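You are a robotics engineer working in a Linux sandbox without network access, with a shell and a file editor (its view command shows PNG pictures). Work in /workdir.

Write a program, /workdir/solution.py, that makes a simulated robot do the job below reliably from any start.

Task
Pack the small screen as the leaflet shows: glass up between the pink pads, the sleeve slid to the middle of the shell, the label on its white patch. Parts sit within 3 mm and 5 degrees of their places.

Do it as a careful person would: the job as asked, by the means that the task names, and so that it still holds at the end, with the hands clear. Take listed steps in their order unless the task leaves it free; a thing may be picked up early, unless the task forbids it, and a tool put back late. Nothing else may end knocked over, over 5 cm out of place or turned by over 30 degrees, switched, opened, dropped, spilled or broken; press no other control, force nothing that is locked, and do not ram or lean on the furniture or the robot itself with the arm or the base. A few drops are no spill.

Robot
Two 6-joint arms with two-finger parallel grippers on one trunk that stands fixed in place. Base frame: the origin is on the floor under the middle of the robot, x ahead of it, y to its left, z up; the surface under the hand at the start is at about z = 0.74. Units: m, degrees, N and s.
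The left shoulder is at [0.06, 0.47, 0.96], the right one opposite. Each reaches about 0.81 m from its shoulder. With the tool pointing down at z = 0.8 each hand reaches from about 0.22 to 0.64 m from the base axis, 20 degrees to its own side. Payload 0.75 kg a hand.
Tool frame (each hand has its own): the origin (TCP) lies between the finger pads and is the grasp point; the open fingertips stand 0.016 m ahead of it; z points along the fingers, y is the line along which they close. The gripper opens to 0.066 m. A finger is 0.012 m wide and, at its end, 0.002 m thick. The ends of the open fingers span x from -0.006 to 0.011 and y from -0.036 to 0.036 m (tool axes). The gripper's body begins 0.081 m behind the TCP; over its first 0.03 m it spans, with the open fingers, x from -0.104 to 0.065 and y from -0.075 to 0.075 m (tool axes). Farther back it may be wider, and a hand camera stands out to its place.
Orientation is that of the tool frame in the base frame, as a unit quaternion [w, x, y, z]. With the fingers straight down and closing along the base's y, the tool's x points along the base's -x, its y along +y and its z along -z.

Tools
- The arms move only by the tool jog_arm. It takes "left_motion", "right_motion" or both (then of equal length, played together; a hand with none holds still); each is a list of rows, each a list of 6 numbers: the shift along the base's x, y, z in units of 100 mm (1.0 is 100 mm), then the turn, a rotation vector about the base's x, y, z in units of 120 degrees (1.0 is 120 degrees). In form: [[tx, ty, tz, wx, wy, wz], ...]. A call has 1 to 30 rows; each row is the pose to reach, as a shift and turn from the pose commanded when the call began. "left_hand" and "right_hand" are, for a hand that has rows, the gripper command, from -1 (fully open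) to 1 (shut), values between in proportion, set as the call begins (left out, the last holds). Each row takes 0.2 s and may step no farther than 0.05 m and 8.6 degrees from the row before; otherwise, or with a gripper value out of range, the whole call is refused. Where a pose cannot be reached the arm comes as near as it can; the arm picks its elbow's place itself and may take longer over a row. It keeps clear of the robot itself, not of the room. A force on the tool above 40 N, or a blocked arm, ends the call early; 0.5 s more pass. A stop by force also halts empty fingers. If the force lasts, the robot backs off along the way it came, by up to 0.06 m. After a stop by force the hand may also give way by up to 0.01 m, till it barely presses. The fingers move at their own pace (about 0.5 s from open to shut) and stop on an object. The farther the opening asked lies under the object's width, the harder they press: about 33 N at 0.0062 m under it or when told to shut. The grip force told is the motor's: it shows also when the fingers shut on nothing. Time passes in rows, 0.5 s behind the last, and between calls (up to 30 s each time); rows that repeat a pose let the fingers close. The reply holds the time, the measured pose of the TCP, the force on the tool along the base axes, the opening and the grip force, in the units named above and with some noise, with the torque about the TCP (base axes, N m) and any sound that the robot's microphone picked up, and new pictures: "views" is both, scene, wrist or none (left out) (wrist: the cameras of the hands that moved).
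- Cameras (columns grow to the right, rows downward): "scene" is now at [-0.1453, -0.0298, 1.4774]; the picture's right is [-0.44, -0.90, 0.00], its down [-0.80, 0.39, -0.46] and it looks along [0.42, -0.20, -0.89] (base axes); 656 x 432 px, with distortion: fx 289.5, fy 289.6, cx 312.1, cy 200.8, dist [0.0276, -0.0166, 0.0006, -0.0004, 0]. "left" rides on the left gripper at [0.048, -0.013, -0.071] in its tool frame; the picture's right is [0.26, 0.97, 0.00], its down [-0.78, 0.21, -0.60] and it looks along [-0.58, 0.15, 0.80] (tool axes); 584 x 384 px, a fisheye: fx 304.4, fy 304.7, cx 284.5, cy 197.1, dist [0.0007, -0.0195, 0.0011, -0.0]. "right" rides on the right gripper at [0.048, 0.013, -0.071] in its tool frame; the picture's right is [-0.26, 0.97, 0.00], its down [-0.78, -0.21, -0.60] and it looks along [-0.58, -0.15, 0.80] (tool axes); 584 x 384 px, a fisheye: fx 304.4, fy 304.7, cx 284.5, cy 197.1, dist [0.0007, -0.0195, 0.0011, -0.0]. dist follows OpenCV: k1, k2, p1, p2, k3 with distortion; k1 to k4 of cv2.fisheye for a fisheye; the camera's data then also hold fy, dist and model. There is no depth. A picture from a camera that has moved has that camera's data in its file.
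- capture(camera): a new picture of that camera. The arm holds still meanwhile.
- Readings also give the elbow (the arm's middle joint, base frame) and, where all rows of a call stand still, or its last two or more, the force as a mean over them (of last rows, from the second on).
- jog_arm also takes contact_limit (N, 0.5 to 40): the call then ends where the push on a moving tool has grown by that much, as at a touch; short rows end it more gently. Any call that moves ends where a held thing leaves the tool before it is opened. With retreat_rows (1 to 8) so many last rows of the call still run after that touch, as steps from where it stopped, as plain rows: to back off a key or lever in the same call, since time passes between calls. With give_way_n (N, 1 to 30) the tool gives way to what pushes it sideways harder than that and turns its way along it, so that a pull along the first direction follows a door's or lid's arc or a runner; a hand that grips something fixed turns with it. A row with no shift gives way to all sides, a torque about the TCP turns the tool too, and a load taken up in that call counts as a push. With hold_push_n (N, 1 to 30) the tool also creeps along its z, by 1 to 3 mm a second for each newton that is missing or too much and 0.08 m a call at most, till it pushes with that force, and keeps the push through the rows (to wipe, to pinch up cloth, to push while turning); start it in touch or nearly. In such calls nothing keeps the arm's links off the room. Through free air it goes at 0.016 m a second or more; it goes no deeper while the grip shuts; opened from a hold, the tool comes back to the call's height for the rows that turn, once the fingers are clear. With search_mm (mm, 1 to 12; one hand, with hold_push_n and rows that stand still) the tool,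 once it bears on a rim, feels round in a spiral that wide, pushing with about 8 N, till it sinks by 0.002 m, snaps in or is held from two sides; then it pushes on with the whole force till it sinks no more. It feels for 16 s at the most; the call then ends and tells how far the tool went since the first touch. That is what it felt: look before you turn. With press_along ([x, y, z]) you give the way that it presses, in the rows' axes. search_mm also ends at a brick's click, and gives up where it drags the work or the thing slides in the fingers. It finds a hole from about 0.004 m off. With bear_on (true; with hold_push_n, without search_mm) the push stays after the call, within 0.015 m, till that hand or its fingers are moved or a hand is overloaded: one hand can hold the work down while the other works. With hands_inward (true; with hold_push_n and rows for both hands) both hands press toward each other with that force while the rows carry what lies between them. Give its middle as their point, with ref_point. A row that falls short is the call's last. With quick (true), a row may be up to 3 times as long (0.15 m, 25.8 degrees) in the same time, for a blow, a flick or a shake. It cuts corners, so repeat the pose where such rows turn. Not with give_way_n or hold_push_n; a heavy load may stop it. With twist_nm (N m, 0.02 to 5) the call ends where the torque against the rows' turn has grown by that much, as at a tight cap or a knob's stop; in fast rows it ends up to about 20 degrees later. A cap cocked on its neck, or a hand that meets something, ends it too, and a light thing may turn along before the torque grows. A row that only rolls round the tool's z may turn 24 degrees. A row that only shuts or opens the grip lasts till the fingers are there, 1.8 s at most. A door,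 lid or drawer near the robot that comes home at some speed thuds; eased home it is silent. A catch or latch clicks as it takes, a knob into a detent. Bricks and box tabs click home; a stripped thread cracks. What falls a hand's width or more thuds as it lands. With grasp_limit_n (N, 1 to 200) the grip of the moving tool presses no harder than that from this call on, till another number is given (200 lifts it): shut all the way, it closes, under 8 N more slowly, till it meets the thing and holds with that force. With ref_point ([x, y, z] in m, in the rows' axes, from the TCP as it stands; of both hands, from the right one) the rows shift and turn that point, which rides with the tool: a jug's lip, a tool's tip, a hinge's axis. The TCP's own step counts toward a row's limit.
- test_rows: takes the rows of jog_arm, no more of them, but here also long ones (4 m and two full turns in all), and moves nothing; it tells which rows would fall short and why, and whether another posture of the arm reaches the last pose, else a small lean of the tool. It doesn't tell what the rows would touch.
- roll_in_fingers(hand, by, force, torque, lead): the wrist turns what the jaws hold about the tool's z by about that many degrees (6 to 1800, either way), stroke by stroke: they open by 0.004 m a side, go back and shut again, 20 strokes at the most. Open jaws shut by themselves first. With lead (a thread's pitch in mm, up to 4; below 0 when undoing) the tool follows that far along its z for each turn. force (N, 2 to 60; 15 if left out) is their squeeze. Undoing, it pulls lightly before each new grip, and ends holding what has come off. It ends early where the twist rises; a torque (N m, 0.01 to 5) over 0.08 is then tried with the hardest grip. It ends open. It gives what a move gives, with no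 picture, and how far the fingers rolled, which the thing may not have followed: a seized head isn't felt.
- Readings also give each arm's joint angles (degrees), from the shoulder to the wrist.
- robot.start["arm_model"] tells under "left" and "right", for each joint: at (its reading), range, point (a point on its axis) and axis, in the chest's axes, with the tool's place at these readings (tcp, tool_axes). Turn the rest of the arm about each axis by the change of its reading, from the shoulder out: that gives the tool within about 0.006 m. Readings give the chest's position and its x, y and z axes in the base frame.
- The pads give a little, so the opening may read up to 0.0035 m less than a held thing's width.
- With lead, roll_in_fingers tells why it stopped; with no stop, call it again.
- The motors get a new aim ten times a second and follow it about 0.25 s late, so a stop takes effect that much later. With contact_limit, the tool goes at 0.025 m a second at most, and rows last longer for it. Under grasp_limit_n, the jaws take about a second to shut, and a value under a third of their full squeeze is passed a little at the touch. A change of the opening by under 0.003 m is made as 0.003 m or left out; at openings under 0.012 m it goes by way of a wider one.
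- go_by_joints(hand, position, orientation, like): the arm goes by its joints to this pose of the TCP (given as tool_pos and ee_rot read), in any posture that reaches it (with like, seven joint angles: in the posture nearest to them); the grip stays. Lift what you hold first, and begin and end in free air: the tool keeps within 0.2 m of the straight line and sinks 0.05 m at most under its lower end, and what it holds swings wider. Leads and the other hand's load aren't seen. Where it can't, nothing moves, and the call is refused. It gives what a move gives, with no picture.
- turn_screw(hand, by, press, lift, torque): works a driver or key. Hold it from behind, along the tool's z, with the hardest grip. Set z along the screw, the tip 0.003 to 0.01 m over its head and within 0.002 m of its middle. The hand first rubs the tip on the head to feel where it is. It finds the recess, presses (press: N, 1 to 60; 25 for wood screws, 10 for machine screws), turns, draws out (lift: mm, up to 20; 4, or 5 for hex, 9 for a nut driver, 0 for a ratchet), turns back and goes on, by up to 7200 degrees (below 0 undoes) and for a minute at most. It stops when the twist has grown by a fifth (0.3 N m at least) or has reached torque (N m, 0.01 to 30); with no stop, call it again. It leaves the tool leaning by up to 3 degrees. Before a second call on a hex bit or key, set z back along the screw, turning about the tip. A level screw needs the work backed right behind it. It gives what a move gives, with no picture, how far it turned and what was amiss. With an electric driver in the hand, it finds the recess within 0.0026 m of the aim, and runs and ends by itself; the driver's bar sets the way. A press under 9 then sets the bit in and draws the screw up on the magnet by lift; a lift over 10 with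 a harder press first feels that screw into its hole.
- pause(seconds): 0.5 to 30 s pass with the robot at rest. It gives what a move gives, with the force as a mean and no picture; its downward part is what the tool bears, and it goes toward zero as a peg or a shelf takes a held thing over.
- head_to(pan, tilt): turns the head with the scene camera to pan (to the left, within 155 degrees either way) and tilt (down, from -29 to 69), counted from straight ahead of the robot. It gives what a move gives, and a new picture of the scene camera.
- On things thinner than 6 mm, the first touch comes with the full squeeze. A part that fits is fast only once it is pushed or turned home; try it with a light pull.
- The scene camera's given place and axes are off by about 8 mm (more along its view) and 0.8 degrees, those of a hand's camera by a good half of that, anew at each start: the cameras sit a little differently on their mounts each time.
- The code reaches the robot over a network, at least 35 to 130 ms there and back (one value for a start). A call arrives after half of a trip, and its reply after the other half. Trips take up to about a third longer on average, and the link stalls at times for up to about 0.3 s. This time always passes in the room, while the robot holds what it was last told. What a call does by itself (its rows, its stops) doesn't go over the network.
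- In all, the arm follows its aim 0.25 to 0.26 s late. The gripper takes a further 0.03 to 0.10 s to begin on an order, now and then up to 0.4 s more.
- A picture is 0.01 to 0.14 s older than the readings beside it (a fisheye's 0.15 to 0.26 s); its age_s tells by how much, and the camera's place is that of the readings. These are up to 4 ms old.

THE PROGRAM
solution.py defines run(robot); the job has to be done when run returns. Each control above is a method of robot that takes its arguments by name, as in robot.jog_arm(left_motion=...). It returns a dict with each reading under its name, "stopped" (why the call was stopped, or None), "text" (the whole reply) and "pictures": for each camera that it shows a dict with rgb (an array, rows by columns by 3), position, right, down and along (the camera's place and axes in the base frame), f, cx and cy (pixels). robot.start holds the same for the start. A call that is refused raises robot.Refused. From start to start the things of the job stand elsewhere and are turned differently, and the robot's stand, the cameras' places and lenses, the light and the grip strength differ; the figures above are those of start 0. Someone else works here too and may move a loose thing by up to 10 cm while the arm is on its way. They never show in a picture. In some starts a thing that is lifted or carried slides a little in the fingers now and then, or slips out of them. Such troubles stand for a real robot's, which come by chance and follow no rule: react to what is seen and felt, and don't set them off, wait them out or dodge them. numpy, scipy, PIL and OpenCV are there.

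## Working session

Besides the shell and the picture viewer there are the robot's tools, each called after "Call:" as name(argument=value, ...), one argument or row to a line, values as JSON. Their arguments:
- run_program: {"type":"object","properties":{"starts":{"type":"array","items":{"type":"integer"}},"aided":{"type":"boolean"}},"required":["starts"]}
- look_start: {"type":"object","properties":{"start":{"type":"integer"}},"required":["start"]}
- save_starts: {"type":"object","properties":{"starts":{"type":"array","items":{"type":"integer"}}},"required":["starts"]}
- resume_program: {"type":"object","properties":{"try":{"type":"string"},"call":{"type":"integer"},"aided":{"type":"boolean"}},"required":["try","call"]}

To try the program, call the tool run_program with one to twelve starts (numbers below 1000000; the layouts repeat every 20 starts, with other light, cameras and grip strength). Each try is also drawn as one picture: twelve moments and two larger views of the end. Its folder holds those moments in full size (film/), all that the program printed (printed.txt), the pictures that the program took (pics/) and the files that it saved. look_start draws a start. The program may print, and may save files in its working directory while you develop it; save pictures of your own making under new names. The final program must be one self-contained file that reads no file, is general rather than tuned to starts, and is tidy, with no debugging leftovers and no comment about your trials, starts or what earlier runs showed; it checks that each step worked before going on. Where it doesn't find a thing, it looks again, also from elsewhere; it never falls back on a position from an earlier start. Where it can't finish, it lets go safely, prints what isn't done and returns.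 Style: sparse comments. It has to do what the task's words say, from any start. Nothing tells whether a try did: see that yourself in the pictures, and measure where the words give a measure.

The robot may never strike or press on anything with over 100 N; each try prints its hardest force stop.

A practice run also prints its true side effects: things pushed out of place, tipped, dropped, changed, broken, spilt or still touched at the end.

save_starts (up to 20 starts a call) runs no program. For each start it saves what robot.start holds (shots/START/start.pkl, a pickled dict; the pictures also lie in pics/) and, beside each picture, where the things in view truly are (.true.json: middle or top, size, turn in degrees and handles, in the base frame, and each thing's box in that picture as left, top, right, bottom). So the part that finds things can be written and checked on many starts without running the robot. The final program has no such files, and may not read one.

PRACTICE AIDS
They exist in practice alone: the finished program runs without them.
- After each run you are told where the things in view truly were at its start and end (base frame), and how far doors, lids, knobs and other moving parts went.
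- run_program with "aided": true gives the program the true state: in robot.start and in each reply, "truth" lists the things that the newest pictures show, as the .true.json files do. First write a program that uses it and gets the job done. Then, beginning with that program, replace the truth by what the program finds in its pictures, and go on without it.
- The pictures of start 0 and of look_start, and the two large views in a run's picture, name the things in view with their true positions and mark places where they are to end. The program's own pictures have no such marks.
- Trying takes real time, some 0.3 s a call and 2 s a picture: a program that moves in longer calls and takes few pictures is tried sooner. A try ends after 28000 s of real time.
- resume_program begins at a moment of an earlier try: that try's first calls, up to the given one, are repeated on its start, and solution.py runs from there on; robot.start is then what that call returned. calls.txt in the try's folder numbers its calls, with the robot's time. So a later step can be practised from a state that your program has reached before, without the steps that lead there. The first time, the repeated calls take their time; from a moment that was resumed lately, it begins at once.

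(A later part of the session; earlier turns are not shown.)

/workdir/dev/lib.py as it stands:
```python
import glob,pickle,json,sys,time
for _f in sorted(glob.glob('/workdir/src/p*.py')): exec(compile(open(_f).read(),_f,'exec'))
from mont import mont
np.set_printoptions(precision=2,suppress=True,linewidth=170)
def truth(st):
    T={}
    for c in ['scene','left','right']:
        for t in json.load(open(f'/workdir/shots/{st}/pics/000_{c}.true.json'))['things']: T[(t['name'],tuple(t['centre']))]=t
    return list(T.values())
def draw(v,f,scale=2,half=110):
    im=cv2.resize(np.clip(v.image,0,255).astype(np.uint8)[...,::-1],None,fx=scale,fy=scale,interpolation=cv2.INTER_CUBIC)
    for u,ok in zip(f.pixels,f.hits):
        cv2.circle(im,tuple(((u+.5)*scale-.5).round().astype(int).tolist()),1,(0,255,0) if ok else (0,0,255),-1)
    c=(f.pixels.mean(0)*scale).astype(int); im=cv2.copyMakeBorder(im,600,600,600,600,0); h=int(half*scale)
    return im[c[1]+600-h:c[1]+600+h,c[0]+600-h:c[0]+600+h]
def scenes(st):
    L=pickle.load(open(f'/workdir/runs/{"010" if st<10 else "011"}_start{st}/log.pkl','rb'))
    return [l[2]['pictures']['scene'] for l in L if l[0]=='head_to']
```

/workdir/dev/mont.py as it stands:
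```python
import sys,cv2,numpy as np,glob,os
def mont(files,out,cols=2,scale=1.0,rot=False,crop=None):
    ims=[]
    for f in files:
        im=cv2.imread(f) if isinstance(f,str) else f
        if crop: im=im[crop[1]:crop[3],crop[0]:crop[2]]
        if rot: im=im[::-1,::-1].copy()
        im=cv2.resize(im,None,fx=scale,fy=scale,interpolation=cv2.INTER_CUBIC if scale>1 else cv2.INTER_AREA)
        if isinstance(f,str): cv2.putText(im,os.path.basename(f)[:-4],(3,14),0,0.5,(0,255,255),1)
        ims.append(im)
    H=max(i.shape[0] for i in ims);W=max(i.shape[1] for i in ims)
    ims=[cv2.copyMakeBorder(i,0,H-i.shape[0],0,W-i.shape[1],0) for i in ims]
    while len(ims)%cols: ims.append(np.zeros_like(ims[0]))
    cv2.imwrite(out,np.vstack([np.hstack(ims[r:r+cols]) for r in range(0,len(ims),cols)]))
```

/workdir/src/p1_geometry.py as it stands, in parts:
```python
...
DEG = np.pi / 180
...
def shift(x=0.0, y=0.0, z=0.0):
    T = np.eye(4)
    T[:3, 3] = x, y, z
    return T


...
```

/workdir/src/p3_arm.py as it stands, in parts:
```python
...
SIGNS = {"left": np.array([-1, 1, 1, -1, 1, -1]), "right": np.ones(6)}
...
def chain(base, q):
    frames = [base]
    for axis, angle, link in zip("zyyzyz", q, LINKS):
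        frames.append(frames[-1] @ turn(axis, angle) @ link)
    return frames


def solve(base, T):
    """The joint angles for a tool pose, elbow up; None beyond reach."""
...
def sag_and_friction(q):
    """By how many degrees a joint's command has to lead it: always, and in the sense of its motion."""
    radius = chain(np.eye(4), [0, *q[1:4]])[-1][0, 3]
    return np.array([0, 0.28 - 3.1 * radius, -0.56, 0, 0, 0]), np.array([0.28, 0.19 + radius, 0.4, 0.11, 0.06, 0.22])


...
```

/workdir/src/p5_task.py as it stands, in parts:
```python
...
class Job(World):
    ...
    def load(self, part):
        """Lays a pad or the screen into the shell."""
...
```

```bash
cd /workdir/dev && cat > jl.py <<'E'
# jl.py run side a b : joint commands and readings per call
from lib import *
d=glob.glob('/workdir/runs/'+sys.argv[1])[0]; side=sys.argv[2]; a,b=map(int,sys.argv[3:5])
L=[l for l in pickle.load(open(d+'/log.pkl','rb')) if l[0] not in('dev','fit')]
st=L[0][2]; base=shift(*np.add(st["chest position"], st["arm_model"][side]["point"][1]))
def rd(r):
    q=np.delete(r[side+"_joint angles"],2)*SIGNS[side]; T=chain(base,q)[-1]; T[:3,3]=r[side+'_tool_pos']; return T
cmd=rd(st); pq=None
for n,(name,k,r) in enumerate(L[:b+1]):
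    rows=k.get(side+'_motion')
    if rows:
        x=np.array(rows[-1]); T=cmd.copy(); T[:3,3]+=x[:3]/10; T[:3,:3]=cv2.Rodrigues(x[3:]*120*DEG)[0]@cmd[:3,:3]; cmd=T
    if side+'_tool_pos' not in r: continue
    if r.get('stopped') and rows: cmd=rd(r)
    q=solve(base,rd(r))
    if n>=a:
        c=solve(base,cmd); sag,fr=sag_and_friction(q)
        print(n,name[:4],len(rows or []),'t %.1f'%r['t'],'dq',(q-pq).round(2),'lead/fr',((c-q-sag)/fr).round(1),(np.array(r[side+'_tool_pos'])*1000).round(1),'w %.1f'%(r[side+'_width']*1000),np.round(r[side+'_ft_force'],1))
    pq=q
E
python jl.py 019_start12 left 2 9; echo; python jl.py 019_start12 left 72 82; echo;  python jl.py 019_start12 right 39 51; echo; python jl.py 018_start12 left 111 138
```

```text
2 go_b 0 t 1.6 dq [-0.   -0.03  0.1  -0.   -0.07 -0.  ] lead/fr [-0.1  1.2  0.5 -0.   3.3 -0.1] [ 317.5  158.  1053.5] w 66.0 [ 0.9 -1.1  1.8]
3 jog_ 13 t 4.8 dq [ 51.03 -24.59  41.71  -0.2  -19.02  50.83] lead/fr [-1.2  1.8 -0.4  2.7  4.  -1.8] [331.5 472.1 985. ] w 66.0 [-0.1 -0.6  0.8]
4 jog_ 3 t 6.2 dq [-0.02  0.26  0.03  0.    0.31 -0.02] lead/fr [-1.1  1.3 -0.5  2.7 -1.1 -1.7] [330.4 472.  983.6] w 45.0 [-1.4 -1.1  0.6]
6 jog_ 3 t 7.7 dq [ 0.06 -0.05  0.03 -0.   -0.28  0.16] lead/fr [-1.3  1.4 -0.6  2.7  3.5 -2.4] [331.2 472.3 983.7] w 20.0 [ 0.6 -1.   1.1]
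8 jog_ 3 t 9.2 dq [-0.04 -0.    0.06 -0.    0.14 -0.04] lead/fr [-1.2  1.4 -0.7  2.7  1.2 -2.2] [330.4 472.1 983.4] w 65.9 [-0.5 -0.5 -0.1]

72 jog_ 2 t 126.5 dq [ 0.01 -0.01  0.06 -0.   -0.06  0.01] lead/fr [ 1.6  1.   1.8 -0.7 -2.7 -0.8] [335.6 121.2 797.9] w 65.9 [ 0.3 -1.1  2.6]
74 jog_ 8 t 128.9 dq [ 0.    2.64  1.05 -0.   -3.79  0.01] lead/fr [ 1.3  1.6  0.2  1.   2.5 -0.9] [334.5 123.  773.6] w 65.9 [-0.5 -1.2  2.4]
75 jog_ 2 t 129.9 dq [ 0.    0.36 -0.11  0.    0.24 -0.  ] lead/fr [ 1.7  1.5 -0.7  1.  -1.6 -0.9] [333.7 124.  771.2] w 65.9 [-2.1  2.7  0. ]
76 jog_ 2 t 130.9 dq [ 0.05  0.21 -0.01  0.   -0.   -0.05] lead/fr [ 2.   1.2 -1.   0.9 -1.5 -0.6] [333.6 124.7 769.6] w 65.9 [-2.   1.8  0.8]
77 jog_ 2 t 131.9 dq [ 0.19 -0.1   0.02 -0.01 -0.32  0.  ] lead/fr [ 1.6 -0.7 -1.3  1.   3.8 -0.6] [335.6 124.6 770.3] w 65.9 [ 0.9 -0.2 -1.4]
78 jog_ 2 t 132.9 dq [ 0.02 -0.19  0.34  0.21 -0.16 -0.29] lead/fr [-1.  -0.6 -0.  -0.9  6.4  0.7] [335.3 126.  770.4] w 65.9 [ 2.9 -3.7 -2.4]
79 jog_ 2 t 133.9 dq [-0.09 -0.09 -0.09 -0.01  0.18 -0.09] lead/fr [-1.2 -0.5 -0.9 -0.8  3.5  1.1] [334.9 125.3 771.4] w 65.9 [ 0.2  0.2 -1.6]
80 jog_ 8 t 137.3 dq [-0.15 -0.06 -0.35 -0.1   0.21  0.15] lead/fr [-0.6 -0.4  0.   0.1  0.   0.4] [335.  122.9 773.2] w 44.6 [ 0.3 -0.2 -0.3]
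81 jog_ 2 t 138.4 dq [-0.03 -2.14 -0.22  0.    2.36 -0.03] lead/fr [-0.5 -0.7 -0.9  0.1 -1.2  0.6] [334.7 122.7 790.4] w 44.6 [ 0.4  0.6 -2.9]
82 jog_ 20 t 142.2 dq [ -7.09   6.83 -13.43  -0.1    6.4   32.41] lead/fr [0.  1.8 1.4 0.  0.  0. ] [313.7  51.4 791.7] w 16.3 [ 0.8 -0.2  0.4]

40 jog_ 8 t 69.6 dq [ 0.    2.89 -0.53 -0.1  -2.36  0.  ] lead/fr [ -0.8   0.9   0.6  -0.1 -10.5  -0.2] [403.3 -39.4 764.8] w 66.0 [-2.  -4.   1.4]
41 jog_ 2 t 70.6 dq [ 0.02 -0.02  0.01  0.   -0.3   0.02] lead/fr [-0.9  1.1  0.5 -0.1 -5.6 -0.3] [403.8 -38.5 764.9] w 66.0 [-0.8 -0.6  0.8]
42 jog_ 2 t 71.6 dq [-0.02 -0.04  0.33 -0.   -0.39 -0.02] lead/fr [-0.8  1.3  0.5 -0.1  1.  -0.2] [403.7 -38.9 763.7] w 66.0 [1.4 1.3 0.1]
43 jog_ 2 t 72.6 dq [-0.02  0.04  0.44  0.   -0.18 -0.02] lead/fr [-0.7  1.3  0.2 -0.1  4.  -0.1] [402.6 -40.6 761.2] w 66.0 [-0.3 -0.8  2.1]
44 jog_ 2 t 73.6 dq [-0.02 -0.03  0.01  0.1   0.61 -0.02] lead/fr [ 0.9 -0.9  0.8 -1.  -6.2  0. ] [401.2 -42.2 761.4] w 66.0 [ 0.7  1.2 -1.3]
45 jog_ 2 t 74.6 dq [ 0.05  0.02 -0.13  0.   -0.29  0.05] lead/fr [ 0.7  0.9 -1.4 -1.  -1.4 -0.2] [401.9 -40.6 761.8] w 66.0 [-2.9 -3.9  1.3]
46 jog_ 2 t 75.6 dq [-0.02 -0.06 -0.3  -0.   -0.04 -0.02] lead/fr [ 0.8  1.  -0.9 -1.  -0.7 -0.1] [403.3 -39.1 763.8] w 66.0 [-2.9 -4.2  1.2]
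47 jog_ 2 t 76.6 dq [0.02 0.04 0.   0.   0.26 0.02] lead/fr [ 0.7  1.   1.1 -1.  -5.  -0.2] [402.5 -39.8 763.4] w 66.0 [ 0.2 -0.1  0.6]
48 jog_ 2 t 77.6 dq [-0.    0.01  0.03 -0.   -0.14 -0.  ] lead/fr [ 0.8  1.1  1.  -1.  -2.7 -0.2] [402.7 -39.6 763.2] w 66.0 [1.  0.2 1.3]
49 jog_ 2 t 78.6 dq [ 0.02 -0.04  0.36 -0.1  -0.42 -0.08] lead/fr [ 0.7  1.2  0.3 -0.1  4.2  0.1] [402.5 -40.  761.9] w 66.0 [1.7 0.  1.7]
50 jog_ 8 t 81.6 dq [-0.03  0.1   0.01  0.1   0.19  0.07] lead/fr [ 0.8  1.1  0.2 -1.   1.  -0.2] [401.8 -40.8 760.9] w 55.9 [0.2 1.  4.2]
51 jog_ 3 t 82.9 dq [ 0.01 -1.78  0.25 -0.1   1.52  0.01] lead/fr [ 0.7 -0.9 -1.8 -0.1  6.6 -0.2] [401.5 -41.6 776.7] w 55.9 [ 0.2  1.5 -1.2]

111 jog_ 5 t 175.0 dq [ 0.31 -2.31  4.73 -0.   -2.62  0.52] lead/fr [ 1.7 -0.8  1.   3.7  2.5  0.9] [260.8 -24.6 774.5] w 48.4 [ 2.1 -6.   0.6]
112 jog_ 2 t 176.0 dq [ 0.33  0.05 -0.08  0.    0.13  0.03] lead/fr [1.4 0.8 1.2 3.7 0.3 0.8] [263.6 -23.3 774.4] w 48.4 [-0.2 -0.6  3.7]
113 jog_ 2 t 177.0 dq [ 0.02  0.04 -0.07  0.2   0.33  0.02] lead/fr [ 1.3  0.9  1.4  1.9 -5.2  0.7] [264.  -22.2 774.3] w 48.4 [-2.4  4.4  2.1]
114 jog_ 2 t 178.0 dq [-0.02  0.09 -0.42  0.2  -0.08  0.08] lead/fr [-0.9  1.  -0.2  0.1 -4.   0.4] [265.3 -24.3 775.4] w 48.4 [-1.8  3.6  1.5]
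115 jog_ 2 t 179.0 dq [-0.03  0.06  0.12  0.   -0.38 -0.03] lead/fr [-1.1  1.   0.9  0.1  2.4  0.5] [265.2 -24.8 774.3] w 48.4 [ 2.9 -1.6  3.2]
116 jog_ 2 t 179.9 dq [-0.   -0.06 -0.02  0.    0.28 -0.01] lead/fr [-1.4 -0.8  1.8  0.  -2.2  0.5] [264.9 -24.2 774.9] w 48.4 [ 2.8 -4.6 -0.3]
117 jog_ 2 t 181.1 dq [-0.04 -0.18  0.5  -0.2   0.08  0.07] lead/fr [-1.5  1.   1.   1.9 -3.5  0.2] [263.  -22.1 774.2] w 48.4 [1.  0.3 6.7]
118 jog_ 2 t 182.0 dq [ 0.01  0.12 -0.38  0.    0.06  0.  ] lead/fr [-1.5  1.1 -0.4  1.9 -4.5  0.2] [263.7 -23.6 774.9] w 48.4 [-2.4  4.6  1.4]
119 jog_ 2 t 183.0 dq [ 0.    0.11 -0.17 -0.    0.07  0.1 ] lead/fr [-1.6  1.1 -0.   1.9 -5.6 -0.3] [263.9 -24.  774.7] w 48.4 [-0.5  2.9  2.7]
120 jog_ 2 t 184.0 dq [-0.01 -0.05  0.2  -0.   -0.36 -0.01] lead/fr [-1.5  1.3  0.4  1.9  0.4 -0.2] [263.9 -24.2 774.2] w 48.4 [ 0.9 -1.9  4.9]
121 jog_ 2 t 185.0 dq [-0.07 -0.05  0.15  0.1  -0.2  -0.07] lead/fr [-1.3  1.4  0.8  1.   3.6  0.1] [263.6 -24.3 774. ] w 48.4 [ 1.4 -4.1  7.8]
122 jog_ 2 t 186.0 dq [ 0.04 -0.08  0.01 -0.1   0.38  0.14] lead/fr [ 0.7 -0.7  1.2  1.9 -2.7 -0.5] [263.2 -23.3 774.7] w 48.4 [-0.2 -2.9 -1.3]
123 jog_ 2 t 187.0 dq [ 0.04 -0.01 -0.05 -0.   -0.13  0.14] lead/fr [ 0.7  1.  -0.8  1.9 -0.5 -1.2] [263.9 -23.9 775.1] w 48.4 [-3.   4.1  0.1]
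124 jog_ 2 t 188.0 dq [ 0.09 -0.03  0.23 -0.   -0.4  -0.01] lead/fr [ 0.4  1.2  0.3  1.9  6.3 -1.1] [264.7 -23.7 774.3] w 48.4 [ 0.2 -1.6  3.4]
125 jog_ 2 t 189.0 dq [ 0.01  0.01 -0.03 -0.1   0.22  0.01] lead/fr [-1.   1.1  1.2  2.8  2.7 -1.2] [264.3 -23.2 774.3] w 48.4 [ 1.4 -3.5  4. ]
126 jog_ 2 t 190.0 dq [-0.   -0.13  0.22 -0.   -0.19  0.  ] lead/fr [-1.2  1.4  0.6  2.8  5.8 -1.2] [264.2 -23.  774.5] w 48.4 [ 0.8 -1.   1.8]
127 jog_ 2 t 191.0 dq [-0.   -0.02  0.09  0.   -0.07 -0.  ] lead/fr [-1.4  1.6  0.4  2.8  6.9 -1.2] [264.1 -22.8 774.3] w 48.4 [ 1.2 -0.7  4.2]
128 jog_ 2 t 192.0 dq [-0.03  0.12 -0.27  0.1   0.35 -0.03] lead/fr [-1.4  1.5 -0.2  1.9  1.1 -1. ] [264.1 -22.8 774.4] w 48.4 [-1.9  4.7  5. ]
129 jog_ 2 t 193.0 dq [ 0.02  0.11 -0.2  -0.    0.19  0.02] lead/fr [-1.7  1.5 -0.4  1.9 -2.1 -1.1] [264.3 -22.9 774.3] w 48.4 [-2.3  5.9  5.4]
130 jog_ 2 t 194.0 dq [-0.03  0.22 -0.43  0.1   0.32 -0.03] lead/fr [-1.8  1.4  0.2  1.  -7.3 -1. ] [264.6 -23.6 774.3] w 48.4 [-1.8  6.   4.2]
131 jog_ 2 t 195.0 dq [-0.03  0.16 -0.23  0.   -0.03 -0.04] lead/fr [-1.9  1.2  1.5  0.9 -6.9 -0.8] [264.7 -24.6 773.9] w 48.4 [-0.2  1.   9.3]
132 jog_ 2 t 196.0 dq [-0.03 -0.11  0.09 -0.   -0.08  0.08] lead/fr [-2.  -0.7  2.   1.  -5.6 -1.2] [264.5 -24.8 774.5] w 48.4 [ 1.4 -3.9  1.4]
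133 jog_ 2 t 197.0 dq [-0.03 -0.16  0.29  0.   -0.03 -0.03] lead/fr [-2.  -0.6  2.   1.  -5.  -1. ] [263.8 -23.9 774.6] w 48.4 [ 2.2 -4.8  0.1]
134 jog_ 2 t 198.0 dq [ 0.   -0.34  0.75 -0.1  -0.71  0.  ] lead/fr [-2.   1.3  0.3  1.9  6.8 -1. ] [263.2 -23.2 774.3] w 48.5 [ 0.2 -1.1  1. ]
135 jog_ 2 t 199.0 dq [ 0.01  0.   -0.08  0.    0.27  0.01] lead/fr [ 0.8  1.4 -0.7  1.9  2.2 -1.1] [263.1 -22.7 774.6] w 48.4 [-1.1  2.7  2.2]
136 jog_ 2 t 200.0 dq [ 0.03  0.05 -0.08 -0.    0.03  0.03] lead/fr [ 0.7  1.6 -1.   1.9  1.8 -1.2] [263.4 -22.8 774.5] w 48.4 [-1.   3.6  3.7]
137 jog_ 2 t 201.0 dq [ 0.01  0.09 -0.09  0.    0.   -0.09] lead/fr [ 0.7  1.7 -1.   1.9  1.7 -0.8] [263.6 -23.  774.1] w 48.4 [-2.5  5.5  4.6]
138 jog_ 8 t 203.2 dq [ 0.11  0.35 -0.71  0.    0.25  0.01] lead/fr [ 0.3  1.9  0.8  1.9 -2.5 -0.8] [265.4 -24.6 774.1] w 48.4 [-1.9  4.   6.5]
```

```bash
cd /workdir; ls; wc -l src/*.py dev/*.py; cat src/p1_geometry.py
```

```text
__pycache__
build.sh
dev
pics
runs
shots
solution.py
src
start0
tab.py
v
   196 src/p1_geometry.py
   280 src/p2_vision.py
   190 src/p3_arm.py
   298 src/p4_world.py
   108 src/p5_task.py
    24 dev/a1.py
    55 dev/base.py
    22 dev/c1.py
     9 dev/c2.py
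    20 dev/c3.py
    44 dev/cal.py
     6 dev/d1.py
    14 dev/d2.py
     6 dev/d3.py
    12 dev/f1.py
    64 dev/f2.py
    18 dev/fake.py
    20 dev/g1.py
    61 dev/hook.py
    19 dev/jl.py
    22 dev/k1.py
    16 dev/k2.py
     9 dev/k3.py
    18 dev/lib.py
    14 dev/mont.py
    22 dev/o1.py
    27 dev/o2.py
    10 dev/plot.py
    14 dev/r1.py
    26 dev/replay.py
    11 dev/s1.py
    22 dev/show.py
    15 dev/t1.py
    32 dev/vis0.py
    88 dev/vis1.py
    15 dev/x1.py
    44 dev/x2.py
    12 dev/x3.py
     9 dev/z1.py
     7 dev/z2.py
    24 dev/z3.py
  1923 total
"""Packs the small screen: pad, screen and pad into the shell, the sleeve over it, the label on top.

Parts are located by fitting their outlines to the hand cameras' pictures. The same fits calibrate
the arms' joint offsets, and the fingers in view calibrate the cameras' mounts.
"""
import functools
import itertools

import cv2
import numpy as np
from scipy.spatial import ConvexHull
from scipy.spatial.transform import Rotation

MM = 0.001
DEG = np.pi / 180
TABLE_Z = 0.74
inv = np.linalg.inv
norm = np.linalg.norm


class Trouble(Exception):
    """A step that cannot go on as planned."""


# ---------------------------------------------------------------- geometry

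def shift(x=0.0, y=0.0, z=0.0):
    T = np.eye(4)
    T[:3, 3] = x, y, z
    return T


def turn(axis, degrees):
    c, s = np.cos(degrees * DEG), np.sin(degrees * DEG)
    i, j = {"x": (1, 2), "y": (2, 0), "z": (0, 1)}[axis]
    T = np.eye(4)
    T[i, i], T[i, j], T[j, i], T[j, j] = c, -s, s, c
    return T


HALF_TURN = turn("z", 180)


def flat(x, y, yaw, z=TABLE_Z):
    return shift(x, y, z) @ turn("z", yaw)


def yaw_of(T):
    return np.arctan2(T[1, 0], T[0, 0]) / DEG


def tilt_of(T):
    return np.arccos(np.clip(T[2, 2], -1, 1)) / DEG


def wrap(angle, period=360):
    return (angle + period / 2) % period - period / 2


def from_twist(x):
    T = shift(*x[:3])
    T[:3, :3] = cv2.Rodrigues(np.array(x[3:], float))[0]
    return T


def to_twist(T):
    return np.r_[T[:3, 3], Rotation.from_matrix(T[:3, :3]).as_rotvec()]


def blend(A, B, f):
    return A @ from_twist(f * to_twist(inv(A) @ B))


def carry(T, points):
    return np.asarray(points) @ T[:3, :3].T + T[:3, 3]


def unit(v):
    return v / (norm(v, axis=-1, keepdims=True) + 1e-12)


def slopes(f, size, step=1e-6):
    """Value and Jacobian of f at zero."""
    value = f(np.zeros(size))
    return value, np.array([(f(step * d) - value) / step for d in np.eye(size)]).T


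def box(x0, x1, y0, y1, z0, z1):
    return np.array(list(itertools.product((x0, x1), (y0, y1), (z0, z1))), float)


def rounded(half_x, half_y, radius, z0, z1):
    cut = radius * 0.6
    return np.vstack([box(-half_x, half_x, cut - half_y, half_y - cut, z0, z1),
                      box(cut - half_x, half_x - cut, -half_y, half_y, z0, z1)])


class Body:
    """Convex pieces (corners in mm, each with a colour) and points along their edges."""

    def __init__(self, pieces, gap=3):
        self.planes, points, tangents = [], [], []
        self.colours = np.array([colour for _, colour in pieces] + [GROUND])
        self.corners = np.vstack([corners for corners, _ in pieces]) * MM
        for corners, _ in pieces:
            hull = ConvexHull(corners)
            planes = np.unique(hull.equations.round(6), axis=0)
            self.planes.append(planes * [1, 1, 1, MM])
            touch = np.abs(corners @ planes[:, :3].T + planes[:, 3]) < 0.01
            for i, j in itertools.combinations(hull.vertices, 2):
                edge = corners[j] - corners[i]
                if (touch[i] & touch[j]).sum() > 1 and norm(edge) > 4.5:
                    n = int(np.ceil(norm(edge) / gap))
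                    points += [corners[i] + edge * (k + 0.5) / n for k in range(n)]
                    tangents += [unit(edge)] * n
        self.points, self.tangents = np.array(points) * MM, np.array(tangents)

    def cast(self, T, rays):
        """Depth and colour where the rays of a camera meet the body, which it sees at T."""
        eye, rays = inv(T)[:3, 3], rays @ T[:3, :3]
        depths = []
        for planes in self.planes:
            rate = rays @ planes[:, :3].T + 1e-12
            t = -(planes[:, :3] @ eye + planes[:, 3]) / rate
            enter, leave = np.where(rate < 0, t, 0).max(1), np.where(rate > 0, t, FAR).min(1)
            depths.append(np.where(enter < leave, enter, FAR + 1))
        depths = np.array(depths + [np.full(len(rays), FAR)])
        return depths.min(0), self.colours[depths.argmin(0)]

    def distance(self, T, points):
        """A lower bound of the distance of the points from the body at T."""
        local = carry(inv(T), points)
        return np.min([(local @ p[:, :3].T + p[:, 3]).max(-1) for p in self.planes], axis=0)


# ---------------------------------------------------------------- the things, each with its origin under its middle

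FAR = 9.0
GROUND, GREY, PINK, DARK, BLACK, NAVY, LINER, WHITE, FILLING = range(9)
FLOOR, PAD_H, SCREEN_H, SHELL_H, SLEEVE_H, RIB_H, BLOCK_H = np.array([2, 4, 3.6, 14, 17.2, 14, 45.2]) * MM
SHELL_HALF, SLEEVE_HALF, LABEL_HALF, LABEL_OUT = np.array([56.8, 48, 25, 27]) * MM


def shell_body(level):
    """The shell, filled up to a level."""
    pieces = [(box(-16.9, 16.9, -24.3, 24.3, 0, 1.7), GREY)]
    if level > FLOOR:
        pieces.append((box(-49.9, 49.9, -25.3, 25.3, 1.6, level / MM), FILLING))
    nose = np.vstack([box(49.8, 52.6, -28.13, 28.13, 0, 14), box(56.85, 56.85, -25.7, 25.7, 4, 11.7)[:4]])
    for end in (1, -1):
        pieces += [(nose * [end, 1, 1], GREY), (box(16.9, 49.8, -25.2, 25.2, 0, 1.7) * [end, 1, 1], GREY)]
        pieces += [(box(16.9, 49.8, 25.2, 28.13, 0, 14) * [end, side, 1], GREY) for side in (1, -1)]
    return Body(pieces)


def pad_body(width):
    """A pad, squeezed to a width."""
    return Body([(box(-49, 49, -width / MM / 2, width / MM / 2, 2.2, 3), PINK)], gap=2)


SHELL = shell_body(FLOOR)
# The pads' and the screen's edges are rounded, so their outlines lie a little below their tops.
PAD = pad_body(0.049)
SCREEN = Body([(rounded(49, 24.4, 5, 2.3, 2.6), BLACK), (box(-37.25, 37.25, -24.42, 24.42, 2.28, 2.62), NAVY)], gap=2)
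SLEEVE = Body([(box(-48, 48, -29.85, 29.85, 0, 17), DARK), (box(-28.9, 28.9, -18.1, 18.1, 16, 17.02), WHITE)])
REST = Body([(box(-65.2, 65.2, -145, 145, 0, 3.5), DARK)]
            + [(box(x - 3.5, x + 3.5, -139.5, 139.5, 3.5, 14), DARK) for x in (-27, 27)], gap=5)
BLOCK_PIECES = [(np.vstack([rounded(34.7, 34.7, 2.8, 1.6, 43), box(-32, 32, -32, 32, 0, 45)]), DARK),
                (box(-33, 32.8, -30, 30, 44, 45.1), LINER)]
BLOCK = Body(BLOCK_PIECES + [(box(-52, -2, -13, 13, 45.05, 45.3), WHITE)])
LABEL = Body([(box(-25, 25, -13, 13, 0, 0.2), WHITE)], gap=1.5)
LEAFLET = Body([(np.vstack([box(0, 200, -215, 215, 0, 1), box(135, 160, -215, 215, 268, 269)]), WHITE)], gap=50)
TRUNK = Body([(box(-300, 165, -630, 630, 755, 835), DARK)]
             + [(box(-30, 135, y - 75, y + 75, 835, 915), DARK) for y in (-470, 470)], gap=500)

TIP = shift(3.5 * MM, 0, 15.7 * MM)
OPEN = 0.066


@functools.lru_cache(None)
def hand_body(opening):
    """The gripper about its fingertips, for an opening in mm."""
    tip = np.vstack([box(-2, 9, 0, 2, 16, 16)[::2], box(-24, 24, 0, 22, -42, -42)[::2]])
    pieces = [piece + [0, opening / 2, 0] for piece in (tip, box(-25, 30, 0, 26, -78, -36))]
    pieces += [piece * [1, -1, 1] for piece in pieces]
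    pieces += [box(-23, 23, -76, 76, -102, -76), box(-36, 28, -32, 32, -225, -100),
               box(-110, -36, -25, 25, -132, -93), box(22, 65, -27, 27, -90, -62)]
    return Body([(piece - TIP[:3, 3] / MM, DARK) for piece in pieces], gap=14)


@functools.lru_cache(None)
def finger_shade(opening):
    """What the fingers may hide from their own camera."""
    tip = np.vstack([box(-3, 10, -0.7, 3, 17, 17)[::2], box(-27, 28, 0, 30, -50, -50)[::2], [[20, 23, -30]]])
    pieces = [piece + [0, opening / 2, 0] for piece in (tip, box(-20, 30, 0, 42, -80, -32))]
    return Body([(piece * [1, side, 1], DARK) for piece in pieces for side in (1, -1)], gap=100)
```

```bash
cd /workdir; cat src/p2_vision.py
```

```text
# ---------------------------------------------------------------- pictures

LIGHT, MAGENTA, RED, BLUE = np.array([[1 / 3, 1 / 3, 1 / 3], [0.5, -1, 0.5], [1, -1, 0], [-1, 0, 1]])
# For the colours inside and outside an edge: the channel that falls across it, and the least fall.
EDGES = {(GREY, GROUND): (MAGENTA, 3.5), (PINK, GROUND): (RED, 12), (DARK, GROUND): (-LIGHT, 10),
         (BLACK, GROUND): (-LIGHT, 5), (NAVY, GROUND): (-LIGHT, 5), (NAVY, BLACK): (BLUE, 3.5),
         (WHITE, DARK): (LIGHT, 25), (LINER, DARK): (LIGHT, 25), (WHITE, GROUND): (LIGHT, 15), (WHITE, LINER): (BLUE, 9)}


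def ramp(x, low, high):
    return np.clip((x - low) / (high - low), 0, 1)


class View:
    """A picture, its lens, and its camera's pose in the base frame."""

    def __init__(self, picture):
        self.image = cv2.GaussianBlur(np.asarray(picture["rgb"], np.float32), (0, 0), 0.7)
        self.focal = np.array([picture["f"], picture.get("fy", picture["f"])])
        self.centre = np.array([picture["cx"], picture["cy"]])
        self.fisheye = picture.get("model") == "fisheye"
        self.angles = np.linspace(0, 1.5 if self.fisheye else 1.02, 1500)
        r = self.angles if self.fisheye else np.tan(self.angles)
        terms = list(picture.get("dist", []))[:4 if self.fisheye else 2]
        self.radii = r * (1 + sum(k * r ** (2 * i + 2) for i, k in enumerate(terms)))
        u, _, vt = np.linalg.svd(np.c_[picture["right"], picture["down"], picture["along"]])
        self.pose = shift(*picture["position"])
        self.pose[:3, :3] = u @ vt
        self.blockers = []
        self._colours = None

    def pixels(self, points):
        off_axis = np.arctan2(norm(points[..., :2], axis=-1), points[..., 2])
        radius = np.interp(off_axis, self.angles, self.radii, right=FAR)
        return unit(points[..., :2]) * radius[..., None] * self.focal + self.centre

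    def rays(self, pixels):
        plane = (pixels - self.centre) / self.focal
        off_axis = np.interp(norm(plane, axis=-1), self.radii, self.angles)[..., None]
        return np.concatenate([unit(plane) * np.sin(off_axis), np.cos(off_axis)], -1)

    def within(self, pixels, margin=4):
        height, width = self.image.shape[:2]
        inside = (pixels > margin).all(-1) & (pixels < [width - 1 - margin, height - 1 - margin]).all(-1)
        return inside & (norm(pixels - self.centre, axis=-1) < 285) if self.fisheye else inside

    def sample(self, pixels, image=None):
        u, v = np.moveaxis(pixels.astype(np.float32), -1, 0)
        return cv2.remap(self.image if image is None else image, u, v, cv2.INTER_LINEAR,
                         borderMode=cv2.BORDER_REPLICATE)

    def sees(self, points):
        """Which points (camera frame) lie in the picture with no known body before them."""
        seen = self.within(self.pixels(points))
        for body, T in self.blockers:
            seen[seen] = body.cast(T, unit(points[seen]))[0] > norm(points[seen], axis=-1) - MM
        return seen

    def colour(self, name):
        """How well each pixel fits a colour, judged against the green of the table."""
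        if self._colours is None:
            logs = np.log(self.image + 8)
            green, lit = -(logs @ MAGENTA), self.image[..., 1] > 45
            level = np.percentile(cv2.blur(green, (7, 7))[lit], 96) if lit.any() else 0.2
            table = lit & (cv2.blur(green, (7, 7)) > 0.65 * level)
            base = np.median(logs[table], 0) if table.any() else np.log([100, 125, 110])
            logs = logs - base
            light, red = logs @ LIGHT, logs @ RED
            grey = logs @ MAGENTA / max(-(base @ MAGENTA), 0.1)
            yellow = -(logs @ BLUE)
            pink = ramp(red, 0.25, 0.42) * ramp(grey, 1.2, 1.7) * ramp(yellow, 0.9, 0.7) * ramp(light, -0.6, -0.4)
            table = ramp(grey, 0.6, 0.35) * ramp(light, -0.9, -0.6) * ramp(yellow, 0.3, 0.2)
            bright = ramp(light, 0.1, 0.3) * (1 - pink)
            self._colours = {
                "pink": pink, "table": table, "bright": bright,
                "dark": ramp(light, 0.1, -0.1) * (1 - table) * (1 - pink),
                "black": ramp(light, -0.65, -1.0),
                "navy": ramp(-yellow, 0.08, 0.2) * ramp(light, -0.2, -0.5),
                "grey": ramp(grey, 0.4, 0.65) * ramp(light, -0.35, -0.1) * (1 - pink)}
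            self._colours = {k: v.astype(np.float32) for k, v in self._colours.items()}
        return self._colours[name]

    def share(self, name, points):
        """The share of the visible points (camera frame) that show a colour, and how many are visible."""
        points = points[self.sees(points)]
        if not len(points):
            return 0.0, 0
        return float(self.sample(self.pixels(points)[None], self.colour(name)).mean()), len(points)


def find_edges(view, pixels, normals, channels, least, reach):
    """Where the channels fall most along the normals, within reach pixels, and whether they fall enough."""
    steps = np.arange(-reach - 2, reach + 2.01, 0.5)
    across = pixels[:, None] + steps[:, None] * normals[:, None]
    along = (normals[:, ::-1] * [-1, 1])[:, None]
    profile = sum(view.sample(across + k * along) for k in (-1, 0, 1)) / 3
    change = profile[:, :-6] - profile[:, 6:]
    fall = np.einsum("nsc,nc->ns", change, channels)
    peak = (fall[:, 1:-1] >= fall[:, 2:]) & (fall[:, 1:-1] > fall[:, :-2])
    k = (fall[:, 1:-1] * peak * np.exp(-0.5 * (steps[4:-4] / reach) ** 2)).argmax(1)
    rows = np.arange(len(k))
    found = peak[rows, k] & (fall[rows, k + 1] > least)
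    # Hue is blurred in these pictures, so the exact place comes from the whole change of colour.
    steep = np.einsum("nsc,nc->ns", profile[:, :-2] - profile[:, 2:], change[rows, k + 1])
    k = k + 1 + steep[rows[:, None], k[:, None] + np.arange(1, 6)].argmax(1)
    before, at, after = steep[rows, k - 1], steep[rows, k], steep[rows, k + 1]
    offset = steps[k + 1] + np.clip(0.25 * (before - after) / np.minimum(before - 2 * at + after, -1e-6), -0.3, 0.3)
    return pixels + np.where(found, offset, 0)[:, None] * normals, found


def outline(view, body, T):
    """The body's visible colour edges: points, pixels, outward normals, channels and least falls."""
    seen = carry(T, body.points)
    pixels, depth = view.pixels(seen), norm(seen, axis=1)
    normals = unit(view.pixels(carry(T, body.points + 0.1 * MM * body.tangents)) - pixels)[:, ::-1] * [-1, 1]
    keep = view.within(pixels) & (body.cast(T, unit(seen))[0] > depth - MM)
    points, pixels, normals, depth = body.points[keep], pixels[keep], normals[keep], depth[keep]
    far_a, a, b, far_b = (body.cast(T, view.rays(pixels + k * normals))[1] for k in (-1.5, -0.15, 0.15, 1.5))
    pairs = list(zip(np.maximum(a, b), np.minimum(a, b)))
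    keep = (far_a == a) & (far_b == b) & np.array([pair in EDGES for pair in pairs], bool)
    for other, there in view.blockers:
        for k in (-3, 3):
            behind = other.cast(there, view.rays(pixels + k * normals))[0]
            keep &= behind > np.where(np.maximum(a, b) == GREY, FAR - 1, depth - MM)
    normals = np.where((a < b)[:, None], -normals, normals)
    rules = [EDGES[pair] for pair, kept in zip(pairs, keep) if kept]
    return (points[keep], pixels[keep], normals[keep],
            np.array([r[0] for r in rules]).reshape(-1, 3), np.array([r[1] for r in rules]))


def slide_search(view, body, T, reach, swing):
    """The pose near T, slid and turned in its own plane, whose outline has most edges under it."""
    points, _, normals, channels, least = outline(view, body, T)
    if len(points) < 12:
        return T
    pixel = norm(T[:3, 3]) / view.focal[0]
    step = max(2.5 * pixel, reach / 16)
    grid = np.mgrid[-reach:reach + step / 2:step, -reach:reach + step / 2:step, 0:1].reshape(3, -1).T
    side = normals * max(2.5, step / pixel)
    best, best_score = T, -np.inf
    for yaw in np.arange(-swing, swing + 1, 3):
        pixels = view.pixels(carry(T, carry(turn("z", yaw), points) + grid[:, None]))
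        fall = ((view.sample(pixels - side) - view.sample(pixels + side)) * channels).sum(-1) / least
        score = (np.clip(fall, -0.5, 2) * view.within(pixels)).sum(1)
        if score.max() > best_score:
            best, best_score = T @ shift(*grid[score.argmax()]) @ turn("z", yaw), score.max()
    return best


class Fit:
    """A body's pose in a camera's frame, fitted to the edges near a guess with the given covariance."""

    def __init__(self, view, body, guess, spread, reaches=(7, 5, 3, 2, 2)):
        self.T, self.good, self.quality, self.count = guess, False, 0.0, 0
        prior = inv(spread)
        for reach in reaches:
            points, pixels, normals, channels, least = outline(view, body, self.T)
            if len(points) < 12:
                return
            edges, found = find_edges(view, pixels, normals, channels, least, reach)
            for _ in range(3):
                miss, J = slopes(lambda x: ((view.pixels(carry(self.T @ from_twist(x), points)) - edges)
                                            * normals).sum(1), 6)
                weight = found / ((0.25 * reach) ** 2 + miss ** 2)
                self.information = J.T @ (J * weight[:, None])
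                pull = J.T @ (weight * miss)
                off = to_twist(inv(guess) @ self.T)
                self.T = self.T @ from_twist(-np.linalg.solve(self.information + prior, pull + prior @ off))
            close = np.maximum(1, 0.45 * MM * view.focal[0] / norm(carry(self.T, points), axis=1))
            self.pixels, self.hits = pixels, found & (np.abs(miss) < close)
            self.quality, self.count = self.hits.mean(), len(points)
        self.good = self.quality > 0.65 and self.count > 30
        # The step that the edges alone would still ask for, free of the prior's pull.
        self.rest = -np.linalg.solve(self.information + 0.01 * prior, pull)


def spread_of(x, y, z, tilt, yaw):
    return np.diag(np.array([x * MM, y * MM, z * MM, tilt * DEG, tilt * DEG, yaw * DEG]) ** 2)


# A look is a height and zones: colours, weight, outer and inner rectangle (x0, x1, y0, y1 in mm).
def centred(half_x, half_y):
    return -half_x, half_x, -half_y, half_y


LOOKS = {
    "pad": (0.012, [(("pink",), 1, centred(46, 22), None), (("pink",), -0.8, centred(62, 38), centred(53, 29))]),
    "screen": (0.012, [(("black", "navy"), 1, centred(46, 22), None),
                       (("black", "navy"), -0.8, centred(60, 36), centred(53, 29)),
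                       (("pink", "table"), -0.6, centred(46, 22), None)]),
    "shell": (0.008, [(("grey",), 1, centred(52, 23), None), (("table",), 0.7, centred(75, 47), centred(65, 37))]),
    "loaded": (0.010, [(("grey", "pink", "black", "navy"), 0.6, centred(52, 23), None),
                       (("grey",), 0.5, centred(56, 28), centred(50, 25)),
                       (("table",), 0.7, centred(75, 47), centred(65, 37))]),
    "sleeve": (SLEEVE_H, [(("bright",), 0.8, centred(26, 15), None), (("dark",), 1, centred(46, 28), centred(33, 21)),
                          (("table",), 0.4, centred(72, 54), centred(62, 44))]),
    "block": (BLOCK_H, [(("bright",), 1, centred(29, 29), None), (("bright",), 0.3, (-50, -36, -10, 10), None),
                        (("bright",), -0.8, centred(48, 48), centred(37, 37)),
                        (("dark",), 0.15, centred(48, 48), centred(35, 35))]),
    "rest": (0.008, [(("dark", "pink"), 1, centred(60, 140), None),
                     (("table",), 0.6, centred(90, 170), centred(74, 154))]),
    "leaflet": (0.0, [(("grey",), 1, (8, 90, -200, 200), None), (("table",), 1, (-40, -10, -200, 200), None),
                      (("table",), 0.5, (0, 40, -290, 290), (-10, 50, -240, 240))]),
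}


def candidates(view, look, area, count=1, yaws=range(0, 180, 6), cell=2.5 * MM):
    """The best places for a look in the picture, seen from above: (score, x, y, yaw)."""
    height, zones = LOOKS[look]
    half = int(max(np.hypot(*np.abs(z[2]).reshape(2, 2).max(1)) for z in zones) * MM / cell) + 1
    xs = np.arange(area[0] - half * cell, area[1] + half * cell, cell)
    ys = np.arange(area[2] - half * cell, area[3] + half * cell, cell)
    ground = np.stack(np.meshgrid(xs, ys, [TABLE_Z + height], indexing="ij"), -1)[:, :, 0]
    seen = carry(inv(view.pose), ground)
    pixels, known = view.pixels(seen), view.sees(seen) & (norm(seen, axis=-1) < (0.45 if view.fisheye else 2))
    maps = [(2 * view.sample(pixels, np.max([view.colour(c) for c in z[0]], 0)) - 1) * known for z in zones]
    kernel = np.stack(np.mgrid[-half:half + 1, -half:half + 1], -1) * cell / MM
    scores = []
    for yaw in yaws:
        x, y = np.moveaxis(kernel @ turn("z", yaw)[:2, :2], -1, 0)
        total = 0
        for (_, weight, *rectangles), image in zip(zones, maps):
            outer, inner = (np.zeros(x.shape, bool) if r is None else (x > r[0]) & (x < r[1]) & (y > r[2]) & (y < r[3])
                            for r in rectangles)
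            mask = (outer & ~inner).astype(np.float32)
            total = total + cv2.matchTemplate(image.astype(np.float32), mask, cv2.TM_CCORR) * weight / mask.sum()
        scores.append(total / sum(abs(z[1]) for z in zones))
    best, best_yaw = np.max(scores, 0), np.argmax(scores, 0)
    xs, ys, found = xs[half:-half], ys[half:-half], []
    for _ in range(count):
        i, j = np.unravel_index(best.argmax(), best.shape)
        found.append((float(best[i, j]), xs[i], ys[j], yaws[best_yaw[i, j]]))
        best[np.hypot(xs[:, None] - xs[i], ys - ys[j]) < 0.04] = -1
    return found


# Straight outline edges of a finger (mm, y from its gripping face): tip, far side, back.
FINGER_EDGES = (((6.2, 0, 16.03), (0.6, 0, 15.61), 6, 1), ((-2.83, 0.41, 11.38), (-21.85, 5.72, -40.96), 25, 1),
                ((9.12, 3.15, 12.97), (16.37, 19.0, -23.24), 25, -1))


def fit_mount(shots, nominal):
    """The camera's pose in the tool frame, from its views of the fingers: [(view, opening)]."""
    points = np.vstack([np.linspace(a, b, n) for a, b, n, _ in FINGER_EDGES]) * MM
    tangents = np.vstack([[unit(np.subtract(b, a))] * n for a, b, n, _ in FINGER_EDGES]) * 0.1 * MM
    outward = np.concatenate([[side * sign] * n for side in (1, -1) for _, _, n, sign in FINGER_EDGES])

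    def edges_of(view, width, mount, offset=0):
        one = points + offset + [0, width / 2, 0]
        return view.pixels(carry(inv(mount), np.vstack([one, one * [1, -1, 1]])))

    def normals_of(view, width, mount):
        ahead = edges_of(view, width, mount, tangents) - edges_of(view, width, mount)
        return unit(ahead)[:, ::-1] * [-1, 1] * outward[:, None]

    def contrast(mount):
        view, width = shots[0]
        pixels = edges_of(view, width, mount)[None]
        return np.minimum((view.sample(pixels + side) - view.sample(pixels - side)) @ LIGHT, 30).sum()

    side = 4 * normals_of(*shots[0], nominal)
    grid = np.mgrid[-10:11:2, -10:11:2, -18:19:3].reshape(3, -1).T * MM
    mount = max((nominal @ shift(*d) for d in grid), key=contrast)
    prior = inv(spread_of(3, 3, 6.5, 0.3, 0.3))
    for reach in (10, 6, 4, 2, 2):
        marks = []
        for view, width in shots:
            pixels, normals = edges_of(view, width, mount), normals_of(view, width, mount)
            edges, found = find_edges(view, pixels, normals, np.tile(-LIGHT, (len(pixels), 1)), 16, reach)
            marks.append((edges, normals, found & view.within(pixels)))
        found = np.concatenate([m[2] for m in marks])
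        for _ in range(3):
            miss, J = slopes(lambda x: np.concatenate([((edges_of(*shot, mount @ from_twist(x)) - m[0]) * m[1]).sum(1)
                                                       for shot, m in zip(shots, marks)]), 6)
            weight = found / ((0.2 * reach) ** 2 + miss ** 2)
            pull = J.T @ (weight * miss) + prior @ to_twist(inv(nominal) @ mount)
            mount = mount @ from_twist(-np.linalg.solve(J.T @ (J * weight[:, None]) + prior, pull))
    return mount, (found & (np.abs(miss) < 0.7)).mean()
```

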